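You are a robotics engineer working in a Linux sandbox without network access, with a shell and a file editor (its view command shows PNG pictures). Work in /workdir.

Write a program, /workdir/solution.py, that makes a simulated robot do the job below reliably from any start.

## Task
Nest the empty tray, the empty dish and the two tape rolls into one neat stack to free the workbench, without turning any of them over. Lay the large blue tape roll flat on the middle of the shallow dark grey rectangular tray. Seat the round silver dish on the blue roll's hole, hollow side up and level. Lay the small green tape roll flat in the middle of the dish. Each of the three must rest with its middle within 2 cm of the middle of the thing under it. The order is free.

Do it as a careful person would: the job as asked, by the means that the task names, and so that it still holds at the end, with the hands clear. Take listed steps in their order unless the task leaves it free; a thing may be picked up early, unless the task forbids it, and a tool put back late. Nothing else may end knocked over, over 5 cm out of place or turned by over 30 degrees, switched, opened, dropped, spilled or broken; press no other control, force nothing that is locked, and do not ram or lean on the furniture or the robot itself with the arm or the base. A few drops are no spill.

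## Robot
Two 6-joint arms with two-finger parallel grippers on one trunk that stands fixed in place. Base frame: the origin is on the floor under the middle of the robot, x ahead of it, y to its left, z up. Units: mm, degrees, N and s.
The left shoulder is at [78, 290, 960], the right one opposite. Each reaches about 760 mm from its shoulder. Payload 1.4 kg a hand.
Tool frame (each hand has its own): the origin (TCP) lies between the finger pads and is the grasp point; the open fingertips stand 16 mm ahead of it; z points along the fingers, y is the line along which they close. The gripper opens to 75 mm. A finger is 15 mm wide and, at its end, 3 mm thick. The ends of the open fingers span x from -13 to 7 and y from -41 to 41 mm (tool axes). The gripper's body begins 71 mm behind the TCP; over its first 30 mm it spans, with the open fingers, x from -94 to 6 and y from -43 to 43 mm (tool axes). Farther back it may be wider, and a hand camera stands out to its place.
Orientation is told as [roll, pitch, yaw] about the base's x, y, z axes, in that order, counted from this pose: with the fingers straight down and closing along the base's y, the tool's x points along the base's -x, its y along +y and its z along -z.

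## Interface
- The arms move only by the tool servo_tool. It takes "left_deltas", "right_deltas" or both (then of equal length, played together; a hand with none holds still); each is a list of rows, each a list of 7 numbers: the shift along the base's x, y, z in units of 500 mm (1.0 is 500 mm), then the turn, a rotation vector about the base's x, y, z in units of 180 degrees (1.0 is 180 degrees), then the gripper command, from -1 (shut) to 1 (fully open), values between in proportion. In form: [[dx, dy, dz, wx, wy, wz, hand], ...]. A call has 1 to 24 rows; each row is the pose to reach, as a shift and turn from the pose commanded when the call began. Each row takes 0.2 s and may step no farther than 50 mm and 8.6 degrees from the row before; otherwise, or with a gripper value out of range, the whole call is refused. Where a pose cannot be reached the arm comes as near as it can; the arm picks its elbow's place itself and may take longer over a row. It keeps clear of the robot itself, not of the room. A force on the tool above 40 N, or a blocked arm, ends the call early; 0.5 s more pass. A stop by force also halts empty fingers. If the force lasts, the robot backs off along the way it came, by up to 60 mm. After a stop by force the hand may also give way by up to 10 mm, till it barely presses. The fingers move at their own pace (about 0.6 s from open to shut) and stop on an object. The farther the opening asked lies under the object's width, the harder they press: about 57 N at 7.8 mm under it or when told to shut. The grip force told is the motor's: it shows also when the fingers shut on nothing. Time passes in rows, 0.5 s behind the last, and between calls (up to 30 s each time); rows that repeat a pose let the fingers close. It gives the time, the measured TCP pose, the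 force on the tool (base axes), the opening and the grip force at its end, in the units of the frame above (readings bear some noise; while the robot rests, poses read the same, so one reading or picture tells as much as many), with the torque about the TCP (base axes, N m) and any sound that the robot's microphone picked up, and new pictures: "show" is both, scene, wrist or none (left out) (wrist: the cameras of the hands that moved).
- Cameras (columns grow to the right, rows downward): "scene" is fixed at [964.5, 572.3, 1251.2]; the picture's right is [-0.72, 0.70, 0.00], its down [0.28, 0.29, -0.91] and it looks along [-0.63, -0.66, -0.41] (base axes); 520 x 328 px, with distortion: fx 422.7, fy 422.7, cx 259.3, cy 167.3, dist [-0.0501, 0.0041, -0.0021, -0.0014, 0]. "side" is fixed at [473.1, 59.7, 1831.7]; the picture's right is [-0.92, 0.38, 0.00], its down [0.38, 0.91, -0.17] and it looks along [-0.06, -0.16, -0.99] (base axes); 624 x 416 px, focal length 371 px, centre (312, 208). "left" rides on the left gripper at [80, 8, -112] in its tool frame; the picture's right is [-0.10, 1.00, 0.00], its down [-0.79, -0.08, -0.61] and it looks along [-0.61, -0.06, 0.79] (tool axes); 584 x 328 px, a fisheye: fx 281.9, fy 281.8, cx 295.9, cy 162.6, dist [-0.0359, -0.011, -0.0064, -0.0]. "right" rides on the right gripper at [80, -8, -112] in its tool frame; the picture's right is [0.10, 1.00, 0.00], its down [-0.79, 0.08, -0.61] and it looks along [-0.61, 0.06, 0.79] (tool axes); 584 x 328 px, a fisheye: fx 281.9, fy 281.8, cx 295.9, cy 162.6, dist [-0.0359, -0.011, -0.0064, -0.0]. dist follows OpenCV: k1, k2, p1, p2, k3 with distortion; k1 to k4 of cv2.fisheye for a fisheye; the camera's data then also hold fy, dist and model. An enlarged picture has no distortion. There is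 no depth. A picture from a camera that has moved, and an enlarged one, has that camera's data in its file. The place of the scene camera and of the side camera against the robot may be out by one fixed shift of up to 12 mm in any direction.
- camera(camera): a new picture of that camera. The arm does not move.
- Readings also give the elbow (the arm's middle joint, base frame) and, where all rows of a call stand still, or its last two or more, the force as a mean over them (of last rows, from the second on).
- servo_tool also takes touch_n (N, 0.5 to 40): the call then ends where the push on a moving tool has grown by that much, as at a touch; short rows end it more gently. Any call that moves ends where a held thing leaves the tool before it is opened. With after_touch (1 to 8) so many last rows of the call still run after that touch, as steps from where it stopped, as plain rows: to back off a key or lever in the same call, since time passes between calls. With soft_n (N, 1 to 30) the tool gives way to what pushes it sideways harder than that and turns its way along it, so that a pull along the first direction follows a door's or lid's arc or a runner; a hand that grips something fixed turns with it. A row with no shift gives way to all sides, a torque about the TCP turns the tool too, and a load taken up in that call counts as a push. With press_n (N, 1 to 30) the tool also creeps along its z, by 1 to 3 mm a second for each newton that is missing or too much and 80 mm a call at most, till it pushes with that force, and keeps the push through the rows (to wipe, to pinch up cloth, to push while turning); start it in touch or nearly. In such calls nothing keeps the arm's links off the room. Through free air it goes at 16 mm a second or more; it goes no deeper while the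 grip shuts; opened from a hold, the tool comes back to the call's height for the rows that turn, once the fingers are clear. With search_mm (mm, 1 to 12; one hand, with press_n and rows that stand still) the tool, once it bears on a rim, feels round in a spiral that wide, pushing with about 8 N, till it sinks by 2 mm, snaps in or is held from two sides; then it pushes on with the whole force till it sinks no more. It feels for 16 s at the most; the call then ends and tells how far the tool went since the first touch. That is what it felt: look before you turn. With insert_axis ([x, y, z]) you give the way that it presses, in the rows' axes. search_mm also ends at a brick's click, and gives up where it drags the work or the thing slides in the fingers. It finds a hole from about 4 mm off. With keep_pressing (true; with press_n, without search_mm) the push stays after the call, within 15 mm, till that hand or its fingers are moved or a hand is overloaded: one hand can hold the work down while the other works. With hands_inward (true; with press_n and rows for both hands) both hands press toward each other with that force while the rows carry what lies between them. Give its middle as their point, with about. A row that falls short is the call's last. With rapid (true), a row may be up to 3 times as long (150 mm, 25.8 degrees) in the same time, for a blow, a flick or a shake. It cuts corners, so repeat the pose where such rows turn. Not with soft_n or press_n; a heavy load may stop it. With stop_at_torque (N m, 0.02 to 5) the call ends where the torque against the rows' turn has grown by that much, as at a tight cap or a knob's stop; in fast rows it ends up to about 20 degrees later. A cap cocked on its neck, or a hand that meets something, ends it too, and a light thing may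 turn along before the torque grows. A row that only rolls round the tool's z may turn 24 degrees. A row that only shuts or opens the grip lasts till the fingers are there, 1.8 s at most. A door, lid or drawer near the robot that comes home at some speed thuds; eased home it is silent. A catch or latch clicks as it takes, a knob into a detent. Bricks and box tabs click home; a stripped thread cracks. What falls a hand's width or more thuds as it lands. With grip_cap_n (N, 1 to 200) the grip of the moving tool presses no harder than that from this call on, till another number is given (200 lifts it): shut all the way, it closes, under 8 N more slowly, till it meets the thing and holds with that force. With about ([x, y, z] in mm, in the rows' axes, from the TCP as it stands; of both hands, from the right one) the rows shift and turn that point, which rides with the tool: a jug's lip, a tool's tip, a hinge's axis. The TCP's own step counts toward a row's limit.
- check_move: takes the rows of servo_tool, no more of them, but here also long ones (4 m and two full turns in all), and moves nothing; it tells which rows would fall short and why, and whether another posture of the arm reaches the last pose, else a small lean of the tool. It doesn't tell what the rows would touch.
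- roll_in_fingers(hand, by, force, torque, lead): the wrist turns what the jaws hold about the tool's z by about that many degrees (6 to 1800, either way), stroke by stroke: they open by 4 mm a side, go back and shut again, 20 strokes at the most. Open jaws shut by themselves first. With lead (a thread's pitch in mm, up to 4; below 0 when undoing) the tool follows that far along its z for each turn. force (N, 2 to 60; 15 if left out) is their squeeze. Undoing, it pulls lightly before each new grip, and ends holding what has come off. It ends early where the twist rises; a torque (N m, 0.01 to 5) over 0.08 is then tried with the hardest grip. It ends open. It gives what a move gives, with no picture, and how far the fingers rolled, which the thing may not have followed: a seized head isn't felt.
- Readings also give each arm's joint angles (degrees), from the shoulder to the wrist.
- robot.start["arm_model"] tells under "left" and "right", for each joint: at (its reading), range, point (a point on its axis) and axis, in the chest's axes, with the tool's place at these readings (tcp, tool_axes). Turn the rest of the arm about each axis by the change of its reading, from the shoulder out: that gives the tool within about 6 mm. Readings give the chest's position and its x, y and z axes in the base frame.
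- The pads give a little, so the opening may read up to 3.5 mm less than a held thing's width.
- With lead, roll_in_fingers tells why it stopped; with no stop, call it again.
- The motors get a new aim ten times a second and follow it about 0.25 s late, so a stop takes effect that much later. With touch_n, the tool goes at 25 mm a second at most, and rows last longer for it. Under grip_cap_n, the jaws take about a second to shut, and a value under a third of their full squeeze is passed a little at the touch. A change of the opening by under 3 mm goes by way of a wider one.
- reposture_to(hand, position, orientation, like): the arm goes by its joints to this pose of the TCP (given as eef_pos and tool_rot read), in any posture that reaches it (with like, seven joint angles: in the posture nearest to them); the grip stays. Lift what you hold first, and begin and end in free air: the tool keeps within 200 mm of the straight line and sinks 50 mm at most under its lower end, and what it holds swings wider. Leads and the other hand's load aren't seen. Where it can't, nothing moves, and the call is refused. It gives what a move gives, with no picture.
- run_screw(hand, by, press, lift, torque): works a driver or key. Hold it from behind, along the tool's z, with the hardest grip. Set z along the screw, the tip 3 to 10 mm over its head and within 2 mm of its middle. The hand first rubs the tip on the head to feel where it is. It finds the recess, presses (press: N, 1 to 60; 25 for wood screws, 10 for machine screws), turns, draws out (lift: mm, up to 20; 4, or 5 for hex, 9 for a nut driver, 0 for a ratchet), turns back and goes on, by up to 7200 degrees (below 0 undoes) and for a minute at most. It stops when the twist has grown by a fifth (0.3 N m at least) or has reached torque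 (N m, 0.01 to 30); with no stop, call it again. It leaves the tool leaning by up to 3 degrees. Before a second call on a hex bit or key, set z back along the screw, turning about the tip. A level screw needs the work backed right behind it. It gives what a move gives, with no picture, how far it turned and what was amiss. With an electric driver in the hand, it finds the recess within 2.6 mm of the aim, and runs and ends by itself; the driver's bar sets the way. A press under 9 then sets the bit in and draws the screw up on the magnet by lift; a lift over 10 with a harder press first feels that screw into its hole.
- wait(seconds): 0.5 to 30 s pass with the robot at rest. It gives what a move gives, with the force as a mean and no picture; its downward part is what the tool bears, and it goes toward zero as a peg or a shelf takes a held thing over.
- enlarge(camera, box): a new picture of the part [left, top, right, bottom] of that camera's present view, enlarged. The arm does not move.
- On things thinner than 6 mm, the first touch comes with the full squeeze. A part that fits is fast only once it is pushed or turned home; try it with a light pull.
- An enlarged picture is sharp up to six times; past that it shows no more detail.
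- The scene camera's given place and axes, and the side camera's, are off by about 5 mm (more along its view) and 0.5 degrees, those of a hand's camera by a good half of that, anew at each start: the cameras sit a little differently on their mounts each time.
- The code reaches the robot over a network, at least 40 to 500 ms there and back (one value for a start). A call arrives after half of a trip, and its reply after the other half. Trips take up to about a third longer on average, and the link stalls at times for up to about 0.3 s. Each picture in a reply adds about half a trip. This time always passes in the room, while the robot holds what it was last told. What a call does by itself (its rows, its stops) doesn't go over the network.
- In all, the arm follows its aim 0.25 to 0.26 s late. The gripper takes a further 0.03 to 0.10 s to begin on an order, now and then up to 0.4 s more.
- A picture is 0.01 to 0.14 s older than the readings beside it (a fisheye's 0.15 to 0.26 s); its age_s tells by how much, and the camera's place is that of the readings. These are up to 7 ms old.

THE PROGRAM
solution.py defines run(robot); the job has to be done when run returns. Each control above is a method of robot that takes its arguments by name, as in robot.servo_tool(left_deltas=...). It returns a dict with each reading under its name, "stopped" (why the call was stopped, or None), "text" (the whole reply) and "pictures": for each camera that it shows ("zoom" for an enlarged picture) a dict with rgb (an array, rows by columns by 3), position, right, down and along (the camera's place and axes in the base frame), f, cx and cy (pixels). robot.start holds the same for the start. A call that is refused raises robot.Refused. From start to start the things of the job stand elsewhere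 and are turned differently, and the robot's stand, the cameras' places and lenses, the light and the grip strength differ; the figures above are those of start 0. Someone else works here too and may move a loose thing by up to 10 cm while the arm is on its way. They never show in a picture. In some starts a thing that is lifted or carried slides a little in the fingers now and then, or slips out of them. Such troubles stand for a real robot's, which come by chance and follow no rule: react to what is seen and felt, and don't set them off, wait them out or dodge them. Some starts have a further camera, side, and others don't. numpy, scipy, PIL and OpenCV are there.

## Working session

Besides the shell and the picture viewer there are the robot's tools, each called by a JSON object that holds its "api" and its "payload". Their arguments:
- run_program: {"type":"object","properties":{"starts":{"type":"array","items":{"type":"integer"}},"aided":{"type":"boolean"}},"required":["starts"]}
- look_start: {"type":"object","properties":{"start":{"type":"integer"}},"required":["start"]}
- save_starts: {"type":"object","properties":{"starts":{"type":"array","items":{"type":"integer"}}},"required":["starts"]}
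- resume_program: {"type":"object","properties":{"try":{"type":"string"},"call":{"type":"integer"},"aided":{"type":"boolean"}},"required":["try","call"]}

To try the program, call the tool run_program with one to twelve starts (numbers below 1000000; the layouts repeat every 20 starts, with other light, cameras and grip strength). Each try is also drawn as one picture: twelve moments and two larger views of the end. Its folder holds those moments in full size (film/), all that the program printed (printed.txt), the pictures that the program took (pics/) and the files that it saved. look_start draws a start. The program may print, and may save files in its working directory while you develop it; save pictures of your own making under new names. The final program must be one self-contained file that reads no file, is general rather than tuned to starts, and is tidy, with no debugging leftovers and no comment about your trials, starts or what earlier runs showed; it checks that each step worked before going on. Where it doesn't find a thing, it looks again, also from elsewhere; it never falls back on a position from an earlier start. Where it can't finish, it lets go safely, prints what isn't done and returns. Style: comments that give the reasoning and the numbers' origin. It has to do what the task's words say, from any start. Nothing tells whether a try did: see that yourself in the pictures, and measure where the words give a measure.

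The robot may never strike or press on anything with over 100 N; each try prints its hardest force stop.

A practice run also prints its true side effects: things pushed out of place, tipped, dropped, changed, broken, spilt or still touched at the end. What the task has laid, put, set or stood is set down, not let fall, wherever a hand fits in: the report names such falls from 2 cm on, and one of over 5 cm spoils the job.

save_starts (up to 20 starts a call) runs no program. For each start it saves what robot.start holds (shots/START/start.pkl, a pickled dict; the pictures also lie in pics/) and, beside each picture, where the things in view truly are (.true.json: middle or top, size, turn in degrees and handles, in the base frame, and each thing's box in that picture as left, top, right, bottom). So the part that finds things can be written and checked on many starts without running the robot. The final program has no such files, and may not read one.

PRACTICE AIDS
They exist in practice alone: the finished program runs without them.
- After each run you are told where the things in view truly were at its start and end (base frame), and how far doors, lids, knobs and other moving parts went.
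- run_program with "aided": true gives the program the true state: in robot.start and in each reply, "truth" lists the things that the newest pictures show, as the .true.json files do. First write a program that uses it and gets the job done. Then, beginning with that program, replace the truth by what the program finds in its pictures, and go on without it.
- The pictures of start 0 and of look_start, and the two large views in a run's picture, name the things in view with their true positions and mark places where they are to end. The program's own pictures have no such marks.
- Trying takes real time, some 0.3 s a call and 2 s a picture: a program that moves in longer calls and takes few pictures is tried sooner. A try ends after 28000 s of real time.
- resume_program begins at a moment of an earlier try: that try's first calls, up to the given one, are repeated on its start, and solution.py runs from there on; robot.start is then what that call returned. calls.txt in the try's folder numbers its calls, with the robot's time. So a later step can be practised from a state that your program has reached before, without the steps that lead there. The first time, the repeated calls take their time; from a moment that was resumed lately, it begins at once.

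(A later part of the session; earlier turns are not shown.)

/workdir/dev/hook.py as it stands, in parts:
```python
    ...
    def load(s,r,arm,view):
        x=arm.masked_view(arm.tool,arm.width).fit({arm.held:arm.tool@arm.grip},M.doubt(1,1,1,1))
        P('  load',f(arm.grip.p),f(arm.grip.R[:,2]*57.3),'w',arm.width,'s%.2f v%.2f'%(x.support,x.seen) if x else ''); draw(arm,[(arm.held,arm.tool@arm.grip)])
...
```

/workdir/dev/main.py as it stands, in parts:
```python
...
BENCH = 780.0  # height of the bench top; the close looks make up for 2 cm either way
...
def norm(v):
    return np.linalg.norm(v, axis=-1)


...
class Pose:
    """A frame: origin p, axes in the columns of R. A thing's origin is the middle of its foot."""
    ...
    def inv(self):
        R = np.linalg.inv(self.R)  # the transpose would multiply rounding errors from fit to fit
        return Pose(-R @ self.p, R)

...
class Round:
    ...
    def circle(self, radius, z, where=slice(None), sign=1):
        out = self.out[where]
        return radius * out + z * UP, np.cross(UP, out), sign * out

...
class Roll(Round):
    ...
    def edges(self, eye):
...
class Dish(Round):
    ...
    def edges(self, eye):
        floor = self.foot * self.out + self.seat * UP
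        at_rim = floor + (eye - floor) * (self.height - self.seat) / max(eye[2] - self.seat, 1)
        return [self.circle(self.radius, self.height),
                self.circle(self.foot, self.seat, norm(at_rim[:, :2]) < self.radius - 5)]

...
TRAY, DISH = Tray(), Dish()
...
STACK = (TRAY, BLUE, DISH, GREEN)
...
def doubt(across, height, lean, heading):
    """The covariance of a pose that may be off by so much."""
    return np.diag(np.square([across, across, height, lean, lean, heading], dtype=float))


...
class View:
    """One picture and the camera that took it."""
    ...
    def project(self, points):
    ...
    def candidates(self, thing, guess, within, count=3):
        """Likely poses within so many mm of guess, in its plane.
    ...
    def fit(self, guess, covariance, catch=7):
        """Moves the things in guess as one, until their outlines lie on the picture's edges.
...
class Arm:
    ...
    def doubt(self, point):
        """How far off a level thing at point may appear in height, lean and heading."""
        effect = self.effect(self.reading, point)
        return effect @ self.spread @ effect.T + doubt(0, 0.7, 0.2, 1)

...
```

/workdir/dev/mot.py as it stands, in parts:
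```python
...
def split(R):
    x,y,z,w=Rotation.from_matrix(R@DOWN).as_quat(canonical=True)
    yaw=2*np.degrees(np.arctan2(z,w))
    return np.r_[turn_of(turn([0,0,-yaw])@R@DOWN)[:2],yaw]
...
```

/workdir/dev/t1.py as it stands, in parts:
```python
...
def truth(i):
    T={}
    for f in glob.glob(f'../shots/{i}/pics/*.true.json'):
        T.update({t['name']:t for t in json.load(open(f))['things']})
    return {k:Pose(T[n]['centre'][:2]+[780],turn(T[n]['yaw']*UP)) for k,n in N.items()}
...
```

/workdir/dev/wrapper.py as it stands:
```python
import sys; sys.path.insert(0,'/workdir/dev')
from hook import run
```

{"api": "run_program", "payload": {"starts": [1000,1101,1202,1303,1404,1505,1606,1707,1808,1909]}}

```text
start 1000: the program ran to its end; ended at 144 s after 103 calls; force stops 0; side effects: none; picture: runs/020_start1000/film.png
truly, at the start (base frame, mm): masking tape middle [616.0, -214.0, 792.0], turned -88.0 degrees; antistatic tray middle [615.0, 18.0, 788.0], turned 108.0 degrees; screw dish middle [487.0, 263.0, 794.0], turned 53.0 degrees; insulating tape middle [401.0, -61.0, 789.0], turned 170.0 degrees; spare eight-pin plug middle [608.0, -446.0, 785.0], turned -90.0 degrees; six-pin plug middle [610.0, -540.0, 785.0], turned -90.0 degrees; spare plug lead middle [642.0, -490.0, 784.0]; spare plug lead middle [644.0, -488.0, 783.0]; spare plug lead middle [646.0, -487.0, 782.0]; spare plug lead middle [648.0, -485.0, 782.0]
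truly, at the end (base frame, mm): masking tape middle [616.0, 19.0, 798.0], turned -27.0 degrees; antistatic tray middle [615.0, 18.0, 788.0], turned 108.0 degrees; screw dish middle [614.0, 20.0, 825.0], turned 78.0 degrees; insulating tape middle [615.0, 21.0, 826.0], turned 144.0 degrees; spare eight-pin plug middle [608.0, -446.0, 785.0], turned -90.0 degrees; six-pin plug middle [610.0, -540.0, 785.0], turned -90.0 degrees; wall plug middle [660.0, 370.0, 835.0], turned -90.0 degrees; spare plug lead middle [642.0, -490.0, 784.0]; spare plug lead middle [644.0, -488.0, 783.0]; spare plug lead middle [646.0, -487.0, 782.0]; spare plug lead middle [648.0, -485.0, 782.0]
truly, parts that move: bench socket switch turns from -12 (shut) to 12 (open) degrees: -12 at the start, -12 to -12 on the way, -12 at the end; power supply switch turns from -12 (shut) to 12 (open) degrees: -12 at the start, -12 to -12 on the way, -12 at the end
The stack is complete.

start 1101: the program ran to its end; ended at 171 s after 103 calls; force stops 0; side effects: none; picture: runs/020_start1101/film.png
truly, at the start (base frame, mm): masking tape middle [564.0, -246.0, 792.0], turned -24.0 degrees; antistatic tray middle [530.0, -2.0, 788.0], turned -174.0 degrees; screw dish middle [418.0, 284.0, 794.0], turned -11.0 degrees; insulating tape middle [375.0, -156.0, 789.0], turned -130.0 degrees; six-pin plug middle [610.0, -490.0, 785.0], turned -90.0 degrees; two-pin plug middle [611.0, -506.0, 785.0], turned -90.0 degrees; spare eight-pin plug middle [608.0, -396.0, 785.0], turned -90.0 degrees; usb stick middle [605.0, -615.0, 784.0], turned -160.0 degrees; spare plug lead middle [641.0, -440.0, 784.0]; spare plug lead middle [644.0, -438.0, 783.0]; spare plug lead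 middle [646.0, -437.0, 782.0]; spare plug lead middle [648.0, -435.0, 782.0]
truly, at the end (base frame, mm): masking tape middle [533.0, 0.0, 798.0], turned 14.0 degrees; antistatic tray middle [530.0, -2.0, 788.0], turned -174.0 degrees; screw dish middle [534.0, 0.0, 825.0], turned -5.0 degrees; insulating tape middle [534.0, 1.0, 826.0], turned -106.0 degrees; spare eight-pin plug middle [608.0, -396.0, 785.0], turned -90.0 degrees; six-pin plug middle [610.0, -490.0, 785.0], turned -90.0 degrees; two-pin plug middle [611.0, -506.0, 785.0], turned -90.0 degrees; wall plug middle [660.0, 420.0, 835.0], turned -90.0 degrees; spare plug lead middle [641.0, -440.0, 784.0]; spare plug lead middle [644.0, -438.0, 783.0]; spare plug lead middle [646.0, -437.0, 782.0]; spare plug lead middle [648.0, -435.0, 782.0]
truly, parts that move: power supply switch turns from -12 (shut) to 12 (open) degrees: -12 at the start, -12 to -12 on the way, -12 at the end; spare plug latch turns from 0 (shut) to 14 (open) degrees: -0 at the start, -0 to -0 on the way, -0 at the end; six-pin plug latch turns from 0 (shut) to 14 (open) degrees: -0 at the start, -0 to -0 on the way, -0 at the end; bench socket switch turns from -12 (shut) to 12 (open) degrees: -12 at the start, -12 to -12 on the way, -12 at the end
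Looking again: the dish lies elsewhere than planned
The stack is complete.

start 1202: the program ran to its end; ended at 167 s after 100 calls; force stops 0; side effects: none; picture: runs/020_start1202/film.png
truly, at the start (base frame, mm): masking tape middle [591.0, -165.0, 792.0], turned 128.0 degrees; antistatic tray middle [490.0, 120.0, 788.0], turned 79.0 degrees; screw dish middle [504.0, 396.0, 794.0], turned 49.0 degrees; insulating tape middle [541.0, -15.0, 789.0], turned -177.0 degrees; six-pin plug latch middle [612.0, -440.0, 792.0], turned to -0.0 degrees (shut 0.0, open 14.0); six-pin plug middle [610.0, -440.0, 785.0], turned -90.0 degrees; two-pin plug middle [611.0, -456.0, 785.0], turned -90.0 degrees; spare plug latch middle [610.0, -346.0, 792.0], turned to -0.0 degrees (shut 0.0, open 14.0); spare eight-pin plug middle [608.0, -346.0, 785.0], turned -90.0 degrees; usb stick middle [605.0, -565.0, 784.0], turned -160.0 degrees; spare plug lead middle [641.0, -390.0, 784.0]; spare plug lead middle [644.0, -388.0, 783.0]; spare plug lead middle [646.0, -387.0, 782.0]; spare plug lead middle [648.0, -385.0, 782.0]
truly, at the end (base frame, mm): masking tape middle [492.0, 123.0, 798.0], turned 172.0 degrees; antistatic tray middle [490.0, 120.0, 788.0], turned 79.0 degrees; screw dish middle [496.0, 120.0, 825.0], turned 50.0 degrees; insulating tape middle [495.0, 121.0, 826.0], turned -170.0 degrees; six-pin plug latch middle [612.0, -440.0, 792.0], turned to -0.0 degrees (shut 0.0, open 14.0); six-pin plug middle [610.0, -440.0, 785.0], turned -90.0 degrees; two-pin plug middle [611.0, -456.0, 785.0], turned -90.0 degrees; spare plug latch middle [610.0, -346.0, 792.0], turned to -0.0 degrees (shut 0.0, open 14.0); spare eight-pin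 plug middle [608.0, -346.0, 785.0], turned -90.0 degrees; usb stick middle [605.0, -565.0, 784.0], turned -160.0 degrees; wall plug middle [660.0, 470.0, 835.0], turned -90.0 degrees; spare plug lead middle [641.0, -390.0, 784.0]; spare plug lead middle [644.0, -388.0, 783.0]; spare plug lead middle [646.0, -387.0, 782.0]
truly, parts that move: six-pin plug latch turns from 0 (shut) to 14 (open) degrees: -0 at the start, -0 to -0 on the way, -0 at the end; spare plug latch turns from 0 (shut) to 14 (open) degrees: -0 at the start, -0 to -0 on the way, -0 at the end; power supply switch turns from -12 (shut) to 12 (open) degrees: -12 at the start, -12 to -12 on the way, -12 at the end; bench socket switch turns from -12 (shut) to 12 (open) degrees: -12 at the start, -12 to -12 on the way, -12 at the end
The stack is complete.

start 1303: the program ran to its end; ended at 129 s after 93 calls; force stops 0; side effects: none; picture: runs/020_start1303/film.png
truly, at the start (base frame, mm): masking tape middle [577.0, -329.0, 792.0], turned 86.0 degrees; antistatic tray middle [607.0, -49.0, 788.0], turned -76.0 degrees; screw dish middle [396.0, 90.0, 794.0], turned 170.0 degrees; insulating tape middle [344.0, -101.0, 789.0], turned 139.0 degrees; spare plug latch middle [610.0, -446.0, 792.0], turned to -0.0 degrees (shut 0.0, open 14.0); spare eight-pin plug middle [608.0, -446.0, 785.0], turned -90.0 degrees; six-pin plug middle [610.0, -540.0, 785.0], turned -90.0 degrees
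truly, at the end (base frame, mm): masking tape middle [609.0, -46.0, 798.0], turned 148.0 degrees; antistatic tray middle [607.0, -49.0, 788.0], turned -76.0 degrees; screw dish middle [610.0, -48.0, 825.0], turned 151.0 degrees; insulating tape middle [610.0, -49.0, 826.0], turned -157.0 degrees; spare plug latch middle [610.0, -446.0, 792.0], turned to -0.0 degrees (shut 0.0, open 14.0); spare eight-pin plug middle [608.0, -446.0, 785.0], turned -90.0 degrees; six-pin plug middle [610.0, -540.0, 785.0], turned -90.0 degrees; wall plug middle [660.0, 370.0, 835.0], turned -90.0 degrees; spare plug lead middle [641.0, -490.0, 784.0]; spare plug lead middle [644.0, -488.0, 783.0]; spare plug lead middle [646.0, -487.0, 782.0]; spare plug lead middle [648.0, -485.0, 782.0]
truly, parts that move: spare plug latch turns from 0 (shut) to 14 (open) degrees: -0 at the start, -0 to -0 on the way, -0 at the end; six-pin plug latch turns from 0 (shut) to 14 (open) degrees: -0 at the start, -0 to -0 on the way, -0 at the end; bench socket switch turns from -12 (shut) to 12 (open) degrees: -12 at the start, -12 to -12 on the way, -12 at the end; power supply switch turns from -12 (shut) to 12 (open) degrees: -12 at the start, -12 to -12 on the way, -12 at the end
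The stack is complete.

start 1404: the program ran to its end; ended at 148 s after 104 calls; force stops 0; side effects: none; picture: runs/020_start1404/film.png
truly, at the start (base frame, mm): masking tape middle [550.0, -282.0, 792.0], turned 43.0 degrees; antistatic tray middle [647.0, -66.0, 788.0], turned 73.0 degrees; screw dish middle [557.0, 368.0, 794.0], turned 154.0 degrees; insulating tape middle [459.0, -69.0, 789.0], turned -134.0 degrees; six-pin plug middle [660.0, -490.0, 785.0], turned -90.0 degrees; spare eight-pin plug middle [658.0, -396.0, 785.0], turned -90.0 degrees
truly, at the end (base frame, mm): masking tape middle [650.0, -62.0, 798.0], turned 70.0 degrees; antistatic tray middle [647.0, -66.0, 788.0], turned 73.0 degrees; screw dish middle [652.0, -65.0, 825.0], turned -173.0 degrees; insulating tape middle [651.0, -65.0, 826.0], turned -109.0 degrees
truly, parts that move: power supply switch turns from -12 (shut) to 12 (open) degrees: -12 at the start, -12 to -12 on the way, -12 at the end; spare plug latch turns from 0 (shut) to 14 (open) degrees: -0 at the start, -0 to -0 on the way, -0 at the end; six-pin plug latch turns from 0 (shut) to 14 (open) degrees: -0 at the start, -0 to -0 on the way, -0 at the end; bench socket switch turns from -12 (shut) to 12 (open) degrees: -12 at the start, -12 to -12 on the way, -12 at the end
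The stack is complete.

start 1505: the program ran to its end; ended at 178 s after 105 calls; force stops 0; side effects: none; picture: runs/020_start1505/film.png
truly, at the start (base frame, mm): masking tape middle [599.0, -122.0, 792.0], turned -60.0 degrees; antistatic tray middle [386.0, 100.0, 788.0], turned 72.0 degrees; screw dish middle [384.0, 416.0, 794.0], turned 118.0 degrees; insulating tape middle [420.0, -45.0, 789.0], turned 22.0 degrees; six-pin plug middle [560.0, -440.0, 785.0], turned -90.0 degrees; two-pin plug middle [561.0, -456.0, 785.0], turned -90.0 degrees; spare plug latch middle [560.0, -346.0, 792.0], turned to -0.0 degrees (shut 0.0, open 14.0); spare eight-pin plug middle [558.0, -346.0, 785.0], turned -90.0 degrees; usb stick middle [555.0, -565.0, 784.0], turned -160.0 degrees; spare plug lead middle [591.0, -390.0, 784.0]; spare plug lead middle [594.0, -388.0, 783.0]; spare plug lead middle [596.0, -387.0, 782.0]; spare plug lead middle [598.0, -385.0, 782.0]; mains lead middle [661.0, 257.0, 790.0]
truly, at the end (base frame, mm): masking tape middle [386.0, 100.0, 798.0], turned -60.0 degrees; antistatic tray middle [386.0, 100.0, 788.0], turned 72.0 degrees; screw dish middle [384.0, 102.0, 825.0], turned 118.0 degrees; insulating tape middle [384.0, 102.0, 826.0], turned 23.0 degrees; six-pin plug middle [560.0, -440.0, 785.0], turned -90.0 degrees; two-pin plug middle [561.0, -456.0, 785.0], turned -90.0 degrees; spare plug latch middle [560.0, -346.0, 792.0], turned to -0.0 degrees (shut 0.0, open 14.0); spare eight-pin plug middle [558.0, -346.0, 785.0], turned -90.0 degrees; usb stick middle [555.0, -565.0, 784.0], turned -160.0 degrees; wall plug middle [610.0, 470.0, 835.0], turned -90.0 degrees; spare plug lead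 middle [591.0, -390.0, 784.0]; spare plug lead middle [594.0, -388.0, 783.0]; spare plug lead middle [596.0, -387.0, 782.0]; spare plug lead middle [598.0, -385.0, 782.0]
truly, parts that move: spare plug latch turns from 0 (shut) to 14 (open) degrees: -0 at the start, -0 to -0 on the way, -0 at the end; power supply switch turns from -12 (shut) to 12 (open) degrees: -12 at the start, -12 to -12 on the way, -12 at the end; six-pin plug latch turns from 0 (shut) to 14 (open) degrees: -0 at the start, -0 to -0 on the way, -0 at the end
The stack is complete.

start 1606: the program ran to its end; ended at 149 s after 103 calls; force stops 0; side effects: none; picture: runs/020_start1606/film.png
truly, at the start (base frame, mm): masking tape middle [607.0, -229.0, 792.0], turned -59.0 degrees; antistatic tray middle [566.0, 106.0, 788.0], turned 37.0 degrees; screw dish middle [418.0, 356.0, 794.0], turned -66.0 degrees; insulating tape middle [530.0, -73.0, 789.0], turned -30.0 degrees; six-pin plug middle [660.0, -440.0, 785.0], turned -90.0 degrees; two-pin plug middle [661.0, -456.0, 785.0], turned -90.0 degrees
truly, at the end (base frame, mm): masking tape middle [571.0, 107.0, 798.0], turned -49.0 degrees; antistatic tray middle [566.0, 106.0, 788.0], turned 37.0 degrees; screw dish middle [574.0, 104.0, 825.0], turned -54.0 degrees; insulating tape middle [574.0, 104.0, 826.0], turned -30.0 degrees
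truly, parts that move: bench socket switch turns from -12 (shut) to 12 (open) degrees: -12 at the start, -12 to -12 on the way, -12 at the end; power supply switch turns from -12 (shut) to 12 (open) degrees: -12 at the start, -12 to -12 on the way, -12 at the end; spare plug latch turns from 0 (shut) to 14 (open) degrees: -0 at the start, -0 to -0 on the way, -0 at the end; six-pin plug latch turns from 0 (shut) to 14 (open) degrees: -0 at the start, -0 to -0 on the way, -0 at the end
The stack is complete.

start 1707: the program ran to its end; ended at 148 s after 99 calls; force stops 0; side effects: none; picture: runs/020_start1707/film.png
truly, at the start (base frame, mm): masking tape middle [594.0, -155.0, 792.0], turned -165.0 degrees; antistatic tray middle [578.0, 13.0, 788.0], turned -77.0 degrees; screw dish middle [462.0, 192.0, 794.0], turned -75.0 degrees; insulating tape middle [397.0, -38.0, 789.0], turned -160.0 degrees; six-pin plug middle [610.0, -490.0, 785.0], turned -90.0 degrees; two-pin plug middle [611.0, -506.0, 785.0], turned -90.0 degrees; spare eight-pin plug middle [608.0, -396.0, 785.0], turned -90.0 degrees; usb stick middle [605.0, -615.0, 784.0], turned -160.0 degrees; mains lead middle [711.0, 207.0, 790.0]; spare plug lead middle [641.0, -440.0, 784.0]; spare plug lead middle [644.0, -438.0, 783.0]; spare plug lead middle [646.0, -437.0, 782.0]; spare plug lead middle [648.0, -435.0, 782.0]
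truly, at the end (base frame, mm): masking tape middle [580.0, 15.0, 798.0], turned -106.0 degrees; antistatic tray middle [578.0, 13.0, 788.0], turned -77.0 degrees; screw dish middle [580.0, 15.0, 825.0], turned -69.0 degrees; insulating tape middle [580.0, 15.0, 826.0], turned 176.0 degrees; spare eight-pin plug middle [608.0, -396.0, 785.0], turned -90.0 degrees; six-pin plug middle [610.0, -490.0, 785.0], turned -90.0 degrees; wall plug middle [660.0, 420.0, 835.0], turned -90.0 degrees; spare plug lead middle [641.0, -440.0, 784.0]; spare plug lead middle [644.0, -438.0, 783.0]; spare plug lead middle [646.0, -437.0, 782.0]; spare plug lead middle [648.0, -435.0, 782.0]; usb stick middle [605.0, -615.0, 784.0], turned -160.0 degrees
truly, parts that move: power supply switch turns from -12 (shut) to 12 (open) degrees: -12 at the start, -12 to -12 on the way, -12 at the end; spare plug latch turns from 0 (shut) to 14 (open) degrees: -0 at the start, -0 to -0 on the way, -0 at the end; bench socket switch turns from -12 (shut) to 12 (open) degrees: -12 at the start, -12 to -12 on the way, -12 at the end
The stack is complete.

start 1808: the program ran to its end; ended at 237 s after 115 calls; force stops 0; side effects: none; picture: runs/020_start1808/film.png
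truly, at the start (base frame, mm): masking tape middle [579.0, -133.0, 792.0], turned -124.0 degrees; antistatic tray middle [394.0, 67.0, 788.0], turned 103.0 degrees; screw dish middle [464.0, 343.0, 794.0], turned -30.0 degrees; insulating tape middle [353.0, -117.0, 789.0], turned 68.0 degrees; spare eight-pin plug middle [608.0, -396.0, 785.0], turned -90.0 degrees; six-pin plug middle [610.0, -490.0, 785.0], turned -90.0 degrees; two-pin plug middle [611.0, -506.0, 785.0], turned -90.0 degrees; spare plug lead middle [641.0, -440.0, 784.0]; spare plug lead middle [644.0, -438.0, 783.0]; spare plug lead middle [646.0, -437.0, 782.0]; spare plug lead middle [648.0, -435.0, 782.0]; usb stick middle [605.0, -615.0, 784.0], turned -160.0 degrees; mains lead middle [711.0, 207.0, 790.0]
truly, at the end (base frame, mm): masking tape middle [395.0, 69.0, 798.0], turned -141.0 degrees; antistatic tray middle [394.0, 67.0, 788.0], turned 103.0 degrees; screw dish middle [392.0, 70.0, 825.0], turned -34.0 degrees; insulating tape middle [391.0, 71.0, 826.0], turned 69.0 degrees; spare eight-pin plug middle [608.0, -396.0, 785.0], turned -90.0 degrees; six-pin plug middle [610.0, -490.0, 785.0], turned -90.0 degrees; two-pin plug middle [611.0, -506.0, 785.0], turned -90.0 degrees; wall plug middle [660.0, 420.0, 835.0], turned -90.0 degrees; spare plug lead middle [641.0, -440.0, 784.0]; spare plug lead middle [644.0, -438.0, 783.0]; spare plug lead middle [646.0, -437.0, 782.0]; spare plug lead middle [648.0, -435.0, 782.0]
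truly, parts that move: spare plug latch turns from 0 (shut) to 14 (open) degrees: -0 at the start, -0 to -0 on the way, -0 at the end; six-pin plug latch turns from 0 (shut) to 14 (open) degrees: -0 at the start, -0 to -0 on the way, -0 at the end; bench socket switch turns from -12 (shut) to 12 (open) degrees: -12 at the start, -12 to -12 on the way, -12 at the end
Looking again: no grip takes the blue roll where it has to go
Looking again: no grip takes the blue roll where it has to go
Looking again: the tray is not where it was
The stack is complete.

start 1909: the program ran to its end; ended at 185 s after 107 calls; force stops 0; side effects: none; picture: runs/020_start1909/film.png
truly, at the start (base frame, mm): masking tape middle [654.0, -340.0, 792.0], turned -174.0 degrees; antistatic tray middle [575.0, -55.0, 788.0], turned -68.0 degrees; screw dish middle [484.0, 317.0, 794.0], turned 24.0 degrees; insulating tape middle [383.0, -259.0, 789.0], turned -107.0 degrees
truly, at the end (base frame, mm): masking tape middle [577.0, -55.0, 798.0], turned -120.0 degrees; antistatic tray middle [575.0, -55.0, 788.0], turned -68.0 degrees; screw dish middle [576.0, -53.0, 825.0], turned 35.0 degrees; insulating tape middle [574.0, -53.0, 826.0], turned -68.0 degrees
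truly, parts that move: spare plug latch turns from 0 (shut) to 14 (open) degrees: -0 at the start, -0 to -0 on the way, -0 at the end; bench socket switch turns from -12 (shut) to 12 (open) degrees: -12 at the start, -12 to -12 on the way, -12 at the end; power supply switch turns from -12 (shut) to 12 (open) degrees: -12 at the start, -12 to -12 on the way, -12 at the end
The stack is complete.
```

```bash
cd /workdir && cp dev/wrapper.py solution.py
```

```text
(no output)
```

{"api": "run_program", "payload": {"starts": [1808], "aided": true}}

```text
start 1808: the program ran to its end; ended at 220 s after 112 calls; force stops 0; side effects: none; picture: runs/021_start1808/film.png
truly, at the start (base frame, mm): masking tape middle [579.0, -133.0, 792.0], turned -124.0 degrees; antistatic tray middle [394.0, 67.0, 788.0], turned 103.0 degrees; screw dish middle [464.0, 343.0, 794.0], turned -30.0 degrees; insulating tape middle [353.0, -117.0, 789.0], turned 68.0 degrees; spare eight-pin plug middle [608.0, -396.0, 785.0], turned -90.0 degrees; six-pin plug middle [610.0, -490.0, 785.0], turned -90.0 degrees; two-pin plug middle [611.0, -506.0, 785.0], turned -90.0 degrees; spare plug lead middle [641.0, -440.0, 784.0]; spare plug lead middle [644.0, -438.0, 783.0]; spare plug lead middle [646.0, -437.0, 782.0]; spare plug lead middle [648.0, -435.0, 782.0]; usb stick middle [605.0, -615.0, 784.0], turned -160.0 degrees; mains lead middle [711.0, 207.0, 790.0]
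truly, at the end (base frame, mm): masking tape middle [395.0, 67.0, 798.0], turned -145.0 degrees; antistatic tray middle [394.0, 67.0, 788.0], turned 103.0 degrees; screw dish middle [393.0, 67.0, 825.0], turned -33.0 degrees; insulating tape middle [392.0, 67.0, 826.0], turned 69.0 degrees; spare eight-pin plug middle [608.0, -396.0, 785.0], turned -90.0 degrees; six-pin plug middle [610.0, -490.0, 785.0], turned -90.0 degrees; two-pin plug middle [611.0, -506.0, 785.0], turned -90.0 degrees; wall plug middle [660.0, 420.0, 835.0], turned -90.0 degrees; spare plug lead middle [641.0, -440.0, 784.0]; spare plug lead middle [644.0, -438.0, 783.0]; spare plug lead middle [646.0, -437.0, 782.0]; spare plug lead middle [648.0, -435.0, 782.0]; usb stick middle [605.0, -615.0, 784.0], turned -160.0 degrees
truly, parts that move: spare plug latch turns from 0 (shut) to 14 (open) degrees: -0 at the start, -0 to -0 on the way, -0 at the end; six-pin plug latch turns from 0 (shut) to 14 (open) degrees: -0 at the start, -0 to -0 on the way, -0 at the end; bench socket switch turns from -12 (shut) to 12 (open) degrees: -12 at the start, -12 to -12 on the way, -12 at the end
Looking again: no grip takes the blue roll where it has to go
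Looking again: the tray is not where it was
The stack is complete.
```

```bash
cd /workdir && cp dev/main.py solution.py; cd dev; head -22 ../runs/021_start1808/diag.txt | cut -c1-170; ls ../runs/021_start1808 | grep ^o0 | head -12 | tr '\n' ' '; cat t1.py
```

```text
0 scan tr [841.9 -208.5 780.2] T[394.0 67.0] z780 t0
0 scan bl [593.0 -126.6 780.6] T[579.0 -133.0] z780 t0
0 scan di [467.6 341.9 779.8] T[464.0 343.0] z780 t0
0 scan gr [365.9 -111.7 780.5] T[353.0 -117.0] z780 t0
3  look r F  de[-4.6 0.4 1.3 -3.6] t:70/31/0.5 | tr [819.0 -256.7 780.0] t0.0 T[394.0 67.0] z780 t0 
3 SETBACK no grip takes the blue roll where it has to go
5  look r F NO de[1.6 0.0 -0.4 -0.0] t:- | tr [819.0 -256.7 780.0] t0.0 T[394.0 67.0] z780 t0 
5 SETBACK the tray is not where it was
7 survey [819.0 -256.7 780.0] {}
10 scan tr [406.2 73.0 778.3] T[394.0 67.0] z780 t0
12 survey [406.2 73.0 778.3] {'tr': '[395.4 62.3 779.4]t0T[394.0 67.0] z780 t0'}
14  look l F  de[-0.0 -0.0 0.0 0.0] t:97/71/0.5 | tr [393.3 60.5 782.6] t1.1 T[394.0 67.0] z780 t0 
16  look l F  de[-3.5 -0.2 0.5 0.4] b:92/100/0.6 | bl [579.7 -140.0 780.0] t0.0 T[579.0 -133.0] z780 t0 
16 SHIFT blue roll right cost 0.3 lean [0.0 -20.0 0.0] at [-4.3 -47.0 21.7] head -24 None
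19  look r F  de[2.4 0.6 0.7 0.7] b:95/100/0.7 | bl [581.2 -131.8 780.0] t0.0 T[579.0 -133.0] z780 t0 
23  look r C  de[-0.7 0.1 0.1 0.3] b:98/87/0.5 | bl [580.3 -131.1 780.0] t0.0 T[579.0 -133.0] z780 t0 
28  look r C  de[-0.2 0.0 0.0 0.0] b:98/81/0.4 | bl [580.5 -130.9 780.0] t0.0 T[579.0 -133.0] z780 t0 
31   load [3.0 46.0 20.3] [-19.6 -0.6 -53.8] w 17.2 s0.98 v0.67
33   load [2.0 45.9 19.8] [-18.6 -1.6 -54.2] w 16.0 s0.98 v0.66
33  look r F  de[0.0 0.2 0.1 0.9] t:95/44/0.4 | tr [392.6 74.1 780.0] t0.0 T[394.0 67.0] z780 t0 | H bl [377.0 45.4 825.8] t1.3 T[378.0 39.0] z822 t1
38   load [2.2 45.8 19.6] [-18.7 -1.6 -54.1] w 16.0 s0.98 v0.66
38  look r C  de[0.0 0.1 -0.0 -0.0] t:100/46/0.2 | tr [392.2 74.0 780.0] t0.0 T[394.0 67.0] z780 t0 | H bl [391.7 74.1 803.7] t0.4 T[394.0 67.0] z802 t0
o003.png o005.png o007.png o012.png o014.png o016.png o019.png o023.png o028.png o031.png o033.png o038.png import pickle,json,sys,time,glob
from main import *
np.set_printoptions(precision=1,suppress=True,linewidth=170)
N={TRAY:'antistatic tray',BLUE:'masking tape',DISH:'screw dish',GREEN:'insulating tape'}
class Rb: pass
def truth(i):
    T={}
    for f in glob.glob(f'../shots/{i}/pics/*.true.json'):
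        T.update({t['name']:t for t in json.load(open(f))['things']})
    return {k:Pose(T[n]['centre'][:2]+[780],turn(T[n]['yaw']*UP)) for k,n in N.items()}
def job(i):
    r=Rb(); r.start=pickle.load(open(f'../shots/{i}/start.pkl','rb')); return Job(r)
if __name__=='__main__':
  res={}
  t0=time.time()
  for i in range(int(sys.argv[1]),int(sys.argv[2])):
    j=job(i); T=truth(i)
    for c in ('scene','side'):
        if c not in j.robot.start['pictures']: print(i,'no',c); continue
        v=View(j.robot.start['pictures'][c])
        for th in STACK:
            j.views=[v]; p=j.scan(th)
            if p is None: print(i,c,th.name,'none',end='; '); continue
            e=p.p-T[th].p; yw=(turn_of(p.R@T[th].R.T)[2]+90)%180-90 if th is TRAY else 0
            if norm(e)>55 or abs(yw)>5: print('\nBAD',i,c,th.name,e,round(yw))
            else: res.setdefault((c,th.name),[]).append([norm(e[:2]),e[2]])
  print()
  for k,v in res.items(): print(k,len(v),*np.percentile(v,[0,50,100],axis=0).T)
  print(time.time()-t0)
```

```bash
cd /workdir/dev; python3 - <<'E'
import pickle,cv2,numpy as np
from main import *
S=pickle.load(open('../runs/021_start1808/log.pkl','rb'))[0][2]
ims=[]
for n in ('side','scene'):
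    v=View(S['pictures'][n]); im=S['pictures'][n]['rgb'][:,:,::-1].copy()
    for c in v.candidates(TRAY,Pose([500,0,BENCH]),550):
      for catch in (16,7):
        f=v.fit({TRAY:c},doubt(20,3,.5,10),catch)
        if f:
            p=f.poses[TRAY]; print(n,p.p.round(),round(f.support,2),round(f.seen,2),round(f.surprise,1),round(f.merit,2))
            for e in TRAY.edges(p.inv()@v.camera.p):
                for u in v.project(p@e[0]): cv2.circle(im,tuple(u.round().astype(int)),1,(0,0,255),-1)
    ims.append(cv2.resize(im,(round(im.shape[1]*328/im.shape[0]),328)))
ims.append(cv2.imread('../runs/021_start1808/o003.png'))
cv2.imwrite('a.png',np.hstack(ims))
E
```

```text
side [ 842. -209.  780.] 0.67 0.64 0.1 0.67
side [ 830. -208.  780.] 0.57 0.72 0.0 0.57
side [406.  74. 779.] 0.75 1.0 0.4 0.75
side [406.  74. 779.] 0.74 1.0 0.4 0.74
side [ 843. -356.  780.] 0.54 0.54 0.1 0.54
side [ 843. -355.  780.] 0.52 0.54 0.1 0.52
scene [396.  63. 777.] 0.92 1.0 1.1 0.91
scene [396.  63. 777.] 0.9 1.0 1.1 0.89
scene [ 812. -203.  781.] 0.45 0.51 0.4 0.45
scene [ 813. -182.  780.] 0.31 0.52 0.1 0.31
scene [ 795. -266.  780.] 0.67 0.52 0.1 0.67
scene [ 795. -266.  780.] 0.67 0.52 0.1 0.67
```

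View /workdir/dev/a.png

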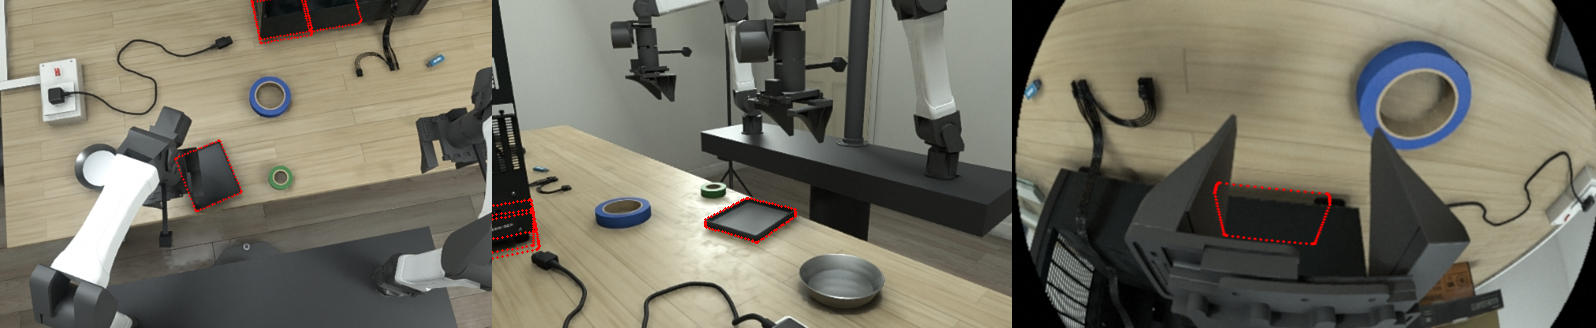

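{"api": "save_starts", "payload": {"starts": [200,201,202,203,204,205,206,207,208,209,210,211,212,213,214,215,216,217,218,1808]}}

```text
shots/200: start.pkl, pics/000_scene.true.json, pics/000_right.true.json, pics/000_left.true.json, pics/000_side.true.json
shots/201: start.pkl, pics/000_scene.true.json, pics/000_right.true.json, pics/000_left.true.json, pics/000_side.true.json
shots/202: start.pkl, pics/000_scene.true.json, pics/000_right.true.json, pics/000_left.true.json, pics/000_side.true.json
shots/203: start.pkl, pics/000_scene.true.json, pics/000_right.true.json, pics/000_left.true.json, pics/000_side.true.json
shots/204: start.pkl, pics/000_scene.true.json, pics/000_right.true.json, pics/000_left.true.json, pics/000_side.true.json
shots/205: start.pkl, pics/000_scene.true.json, pics/000_right.true.json, pics/000_left.true.json, pics/000_side.true.json
shots/206: start.pkl, pics/000_scene.true.json, pics/000_right.true.json, pics/000_left.true.json, pics/000_side.true.json
shots/207: start.pkl, pics/000_scene.true.json, pics/000_right.true.json, pics/000_left.true.json, pics/000_side.true.json
shots/208: start.pkl, pics/000_scene.true.json, pics/000_right.true.json, pics/000_left.true.json, pics/000_side.true.json
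shots/209: start.pkl, pics/000_scene.true.json, pics/000_right.true.json, pics/000_left.true.json, pics/000_side.true.json
shots/210: start.pkl, pics/000_scene.true.json, pics/000_right.true.json, pics/000_left.true.json, pics/000_side.true.json
shots/211: start.pkl, pics/000_scene.true.json, pics/000_right.true.json, pics/000_left.true.json, pics/000_side.true.json
shots/212: start.pkl, pics/000_scene.true.json, pics/000_right.true.json, pics/000_left.true.json, pics/000_side.true.json
shots/213: start.pkl, pics/000_scene.true.json, pics/000_right.true.json, pics/000_left.true.json, pics/000_side.true.json
shots/214: start.pkl, pics/000_scene.true.json, pics/000_right.true.json, pics/000_left.true.json, pics/000_side.true.json
shots/215: start.pkl, pics/000_scene.true.json, pics/000_right.true.json, pics/000_left.true.json, pics/000_side.true.json
shots/216: start.pkl, pics/000_scene.true.json, pics/000_right.true.json, pics/000_left.true.json, pics/000_side.true.json
shots/217: start.pkl, pics/000_scene.true.json, pics/000_right.true.json, pics/000_left.true.json, pics/000_side.true.json
shots/218: start.pkl, pics/000_scene.true.json, pics/000_right.true.json, pics/000_left.true.json, pics/000_side.true.json
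shots/1808: start.pkl, pics/000_scene.true.json, pics/000_right.true.json, pics/000_left.true.json, pics/000_side.true.json
```

{"api": "save_starts", "payload": {"starts": [219,220,221,222,223,224,225,226,227,228,229,230,231,232,233,234,235,236,237,238]}}

```text
shots/219: start.pkl, pics/000_scene.true.json, pics/000_right.true.json, pics/000_left.true.json, pics/000_side.true.json
shots/220: start.pkl, pics/000_scene.true.json, pics/000_right.true.json, pics/000_left.true.json, pics/000_side.true.json
shots/221: start.pkl, pics/000_scene.true.json, pics/000_right.true.json, pics/000_left.true.json, pics/000_side.true.json
shots/222: start.pkl, pics/000_scene.true.json, pics/000_right.true.json, pics/000_left.true.json, pics/000_side.true.json
shots/223: start.pkl, pics/000_scene.true.json, pics/000_right.true.json, pics/000_left.true.json, pics/000_side.true.json
shots/224: start.pkl, pics/000_scene.true.json, pics/000_right.true.json, pics/000_left.true.json, pics/000_side.true.json
shots/225: start.pkl, pics/000_scene.true.json, pics/000_right.true.json, pics/000_left.true.json, pics/000_side.true.json
shots/226: start.pkl, pics/000_scene.true.json, pics/000_right.true.json, pics/000_left.true.json, pics/000_side.true.json
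shots/227: start.pkl, pics/000_scene.true.json, pics/000_right.true.json, pics/000_left.true.json, pics/000_side.true.json
shots/228: start.pkl, pics/000_scene.true.json, pics/000_right.true.json, pics/000_left.true.json, pics/000_side.true.json
shots/229: start.pkl, pics/000_scene.true.json, pics/000_right.true.json, pics/000_left.true.json, pics/000_side.true.json
shots/230: start.pkl, pics/000_scene.true.json, pics/000_right.true.json, pics/000_left.true.json, pics/000_side.true.json
shots/231: start.pkl, pics/000_scene.true.json, pics/000_right.true.json, pics/000_left.true.json, pics/000_side.true.json
shots/232: start.pkl, pics/000_scene.true.json, pics/000_right.true.json, pics/000_left.true.json, pics/000_side.true.json
shots/233: start.pkl, pics/000_scene.true.json, pics/000_right.true.json, pics/000_left.true.json, pics/000_side.true.json
shots/234: start.pkl, pics/000_scene.true.json, pics/000_right.true.json, pics/000_left.true.json, pics/000_side.true.json
shots/235: start.pkl, pics/000_scene.true.json, pics/000_right.true.json, pics/000_left.true.json, pics/000_side.true.json
shots/236: start.pkl, pics/000_scene.true.json, pics/000_right.true.json, pics/000_left.true.json, pics/000_side.true.json
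shots/237: start.pkl, pics/000_scene.true.json, pics/000_right.true.json, pics/000_left.true.json, pics/000_side.true.json
shots/238: start.pkl, pics/000_scene.true.json, pics/000_right.true.json, pics/000_left.true.json, pics/000_side.true.json
```

{"api": "save_starts", "payload": {"starts": [239,245,248,255,265,268,275,285,288,295,305,308,315,242,262,256,276,259,252,272]}}

```text
shots/239: start.pkl, pics/000_scene.true.json, pics/000_right.true.json, pics/000_left.true.json, pics/000_side.true.json
shots/245: start.pkl, pics/000_scene.true.json, pics/000_right.true.json, pics/000_left.true.json, pics/000_side.true.json
shots/248: start.pkl, pics/000_scene.true.json, pics/000_right.true.json, pics/000_left.true.json, pics/000_side.true.json
shots/255: start.pkl, pics/000_scene.true.json, pics/000_right.true.json, pics/000_left.true.json, pics/000_side.true.json
shots/265: start.pkl, pics/000_scene.true.json, pics/000_right.true.json, pics/000_left.true.json, pics/000_side.true.json
shots/268: start.pkl, pics/000_scene.true.json, pics/000_right.true.json, pics/000_left.true.json, pics/000_side.true.json
shots/275: start.pkl, pics/000_scene.true.json, pics/000_right.true.json, pics/000_left.true.json, pics/000_side.true.json
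shots/285: start.pkl, pics/000_scene.true.json, pics/000_right.true.json, pics/000_left.true.json, pics/000_side.true.json
shots/288: start.pkl, pics/000_scene.true.json, pics/000_right.true.json, pics/000_left.true.json, pics/000_side.true.json
shots/295: start.pkl, pics/000_scene.true.json, pics/000_right.true.json, pics/000_left.true.json, pics/000_side.true.json
shots/305: start.pkl, pics/000_scene.true.json, pics/000_right.true.json, pics/000_left.true.json, pics/000_side.true.json
shots/308: start.pkl, pics/000_scene.true.json, pics/000_right.true.json, pics/000_left.true.json, pics/000_side.true.json
shots/315: start.pkl, pics/000_scene.true.json, pics/000_right.true.json, pics/000_left.true.json, pics/000_side.true.json
shots/242: start.pkl, pics/000_scene.true.json, pics/000_right.true.json, pics/000_left.true.json, pics/000_side.true.json
shots/262: start.pkl, pics/000_scene.true.json, pics/000_right.true.json, pics/000_left.true.json, pics/000_side.true.json
shots/256: start.pkl, pics/000_scene.true.json, pics/000_right.true.json, pics/000_left.true.json, pics/000_side.true.json
shots/276: start.pkl, pics/000_scene.true.json, pics/000_right.true.json, pics/000_left.true.json, pics/000_side.true.json
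shots/259: start.pkl, pics/000_scene.true.json, pics/000_right.true.json, pics/000_left.true.json, pics/000_side.true.json
shots/252: start.pkl, pics/000_scene.true.json, pics/000_right.true.json, pics/000_left.true.json, pics/000_side.true.json
shots/272: start.pkl, pics/000_scene.true.json, pics/000_right.true.json, pics/000_left.true.json, pics/000_side.true.json
```

```bash
cd /workdir/dev; cat > s1.py <<'E'
import pickle,glob,json,os,sys
from main import *
from t1 import N,truth
def starts():
    got=set()
    for d in sorted(glob.glob('../shots/*')):
        i=int(os.path.basename(d)); got.add(i)
        try: T={k:v.p for k,v in truth(i).items()}
        except KeyError: T={k:v.p for k,v in truth(i%20).items()}
        yield i,pickle.load(open(d+'/start.pkl','rb')),T
    for d in sorted(glob.glob('../runs/01[5-9]_*')):
        i=int(d.split('start')[1])
        if i not in got:
            got.add(i); yield i,pickle.load(open(d+'/log.pkl','rb'))[0][2],{k:v.p for k,v in truth(i%20).items()}
def work(a):
    i,S,T=a; out=[]
    for n in ('side','scene'):
        v=View(S['pictures'][n])
        for t in STACK:
            for k,c in enumerate(v.candidates(t,Pose([500,0,BENCH]),550,6)):
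                for catch in (16,7):
                    f=v.fit({t:c},doubt(20,3,.5,10),catch)
                    if f: out.append((i,n,t.name,k,f.support,f.seen,f.surprise,f.poses[t].p,norm((f.poses[t].p-T[t])[:2]),abs(v.camera.R[2,2])))
    return out
if __name__=='__main__':
    from multiprocessing import Pool
    with Pool(2) as p: R=sum(p.imap(work,starts()),[])
    pickle.dump(R,open('s1.pkl','wb')); print(len({r[0] for r in R}),len(R))
E
time python3 s1.py; python3 - <<'E'
import pickle,numpy as np
R=pickle.load(open('/workdir/dev/s1.pkl','rb')); I=sorted({r[0] for r in R})
reach=lambda p:min(np.hypot(p[0]-60,p[1]-y) for y in(300,-300))
for t in ('tray','blue roll','dish','green roll'):
    for n in ('side','scene'):
        tr=[max([r[4]*r[5] for r in R if r[:3]==(i,n,t) and r[8]<45],default=0) for i in I]
        fa=sorted([(round(r[4]*r[5],2),r[0],round(reach(r[7])),round(r[8])) for r in R if r[1:3]==(n,t) and r[8]>=60 and r[7][0]>200 and reach(r[7])<790],reverse=True)
        print(t,n,'true low',[(round(float(a),2),b) for a,b in sorted(zip(tr,I))[:6]],'\n    false high',[(float(f[0]),*f[1:]) for f in fa[:6]], 'rank',max(min([r[3] for r in R if r[:3]==(i,n,t) and r[8]<45],default=0) for i in I))
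E
```

```text
multiprocessing.pool.RemoteTraceback: 
"""
Traceback (most recent call last):
  File "/workdir/dev/s1.py", line 23, in work
    if f: out.append((i,n,t.name,k,f.support,f.seen,f.surprise,f.poses[t].p,norm((f.poses[t].p-T[t])[:2]),abs(v.camera.R[2,2])))
                                                                                               ~^^^
KeyError: <main.Tray object at 0x7f587cb646e0>
"""

The above exception was the direct cause of the following exception:

Traceback (most recent call last):
  File "/workdir/dev/s1.py", line 27, in <module>
    with Pool(2) as p: R=sum(p.imap(work,starts()),[])
                         ~~~^^^^^^^^^^^^^^^^^^^^^^^^^^
KeyError: <main.Tray object at 0x7f587c8a16d0>

real	0m3.035s
user	0m5.016s
sys	0m0.312s
Traceback (most recent call last):
  File "<stdin>", line 2, in <module>
FileNotFoundError: [Errno 2] No such file or directory: '/workdir/dev/s1.pkl'
```

```bash
cd /workdir/dev; sed -i 's/{k:v.p for/{k.name:v.p for/g; s/-T\[t\])/-T[t.name])/' s1.py; time python3 s1.py 2>&1 | tail -3; cat > s2.py <<'E'
import pickle,numpy as np
R=pickle.load(open('/workdir/dev/s1.pkl','rb')); I=sorted({r[0] for r in R})
reach=lambda p:min(np.hypot(p[0]-60,p[1]-y) for y in(300,-300))
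for t in ('tray','blue roll','dish','green roll'):
    for n in ('side','scene'):
        tr=[max([r[4]*r[5] for r in R if r[:3]==(i,n,t) and r[8]<45],default=0) for i in I]
        fa={}
        for r in R:
            if r[1:3]==(n,t) and r[8]>=60 and r[7][0]>200 and reach(r[7])<790: fa[r[0]]=max(fa.get(r[0],(0,)),(round(float(r[4]*r[5]),2),r[0],round(reach(r[7])),round(r[8])))
        print(t,n,'true low',[(round(float(a),2),b) for a,b in sorted(zip(tr,I))[:7]],'\n    false high',sorted(fa.values())[::-1][:5], 'rank',max(min([r[3] for r in R if r[:3]==(i,n,t) and r[8]<45],default=0) for i in I))
E
python3 s2.py
```

```text
134 3224
tray side true low [(0.45, 259), (0.46, 14), (0.46, 38), (0.5, 239), (0.58, 226), (0.59, 235), (0.62, 268)] 
    false high [(0.68, 65, 715, 469), (0.61, 215, 711, 486), (0.59, 288, 778, 519), (0.59, 225, 728, 460), (0.55, 222, 764, 442)] rank 1
tray scene true low [(0.0, 206), (0.44, 252), (0.45, 63), (0.51, 71), (0.54, 2), (0.54, 21), (0.54, 33)] 
    false high [(1.0, 206, 517, 66), (0.74, 248, 322, 191), (0.54, 25, 730, 457), (0.53, 268, 192, 224), (0.51, 80, 757, 383)] rank 2
blue roll side true low [(0.83, 230), (0.84, 16), (0.85, 49), (0.85, 4), (0.86, 65), (0.86, 80), (0.87, 50)] 
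    false high [] rank 0
blue roll scene true low [(0.21, 31), (0.22, 217), (0.31, 24), (0.31, 51), (0.33, 80), (0.38, 9), (0.45, 11)] 
    false high [(0.31, 76, 602, 68), (0.28, 285, 557, 88), (0.28, 86, 534, 69), (0.26, 256, 574, 79), (0.26, 228, 544, 70)] rank 2
dish side true low [(0.47, 55), (0.52, 25), (0.57, 315), (0.6, 8), (0.6, 68), (0.62, 35), (0.63, 295)] 
    false high [(0.33, 228, 621, 222), (0.32, 68, 464, 146), (0.31, 308, 681, 279), (0.31, 235, 174, 150), (0.29, 1808, 619, 220)] rank 2
dish scene true low [(0.0, 39), (0.0, 64), (0.0, 206), (0.0, 208), (0.0, 233), (0.6, 218), (0.62, 81)] 
    false high [(0.68, 233, 314, 62), (0.67, 206, 374, 95), (0.64, 17, 429, 573), (0.57, 208, 641, 269), (0.54, 242, 245, 249)] rank 1
green roll side true low [(0.25, 31), (0.74, 61), (0.75, 3), (0.75, 54), (0.76, 33), (0.76, 205), (0.76, 245)] 
    false high [(0.0, 31, 609, 486)] rank 0
green roll scene true low [(0.0, 1), (0.0, 210), (0.0, 1808), (0.27, 23), (0.27, 295), (0.27, 50), (0.29, 28)] 
    false high [(0.33, 25, 475, 64), (0.32, 69, 379, 74), (0.27, 210, 498, 73), (0.11, 87, 466, 77)] rank 1
real	5m32.257s
user	10m35.102s
sys	0m17.135s
```

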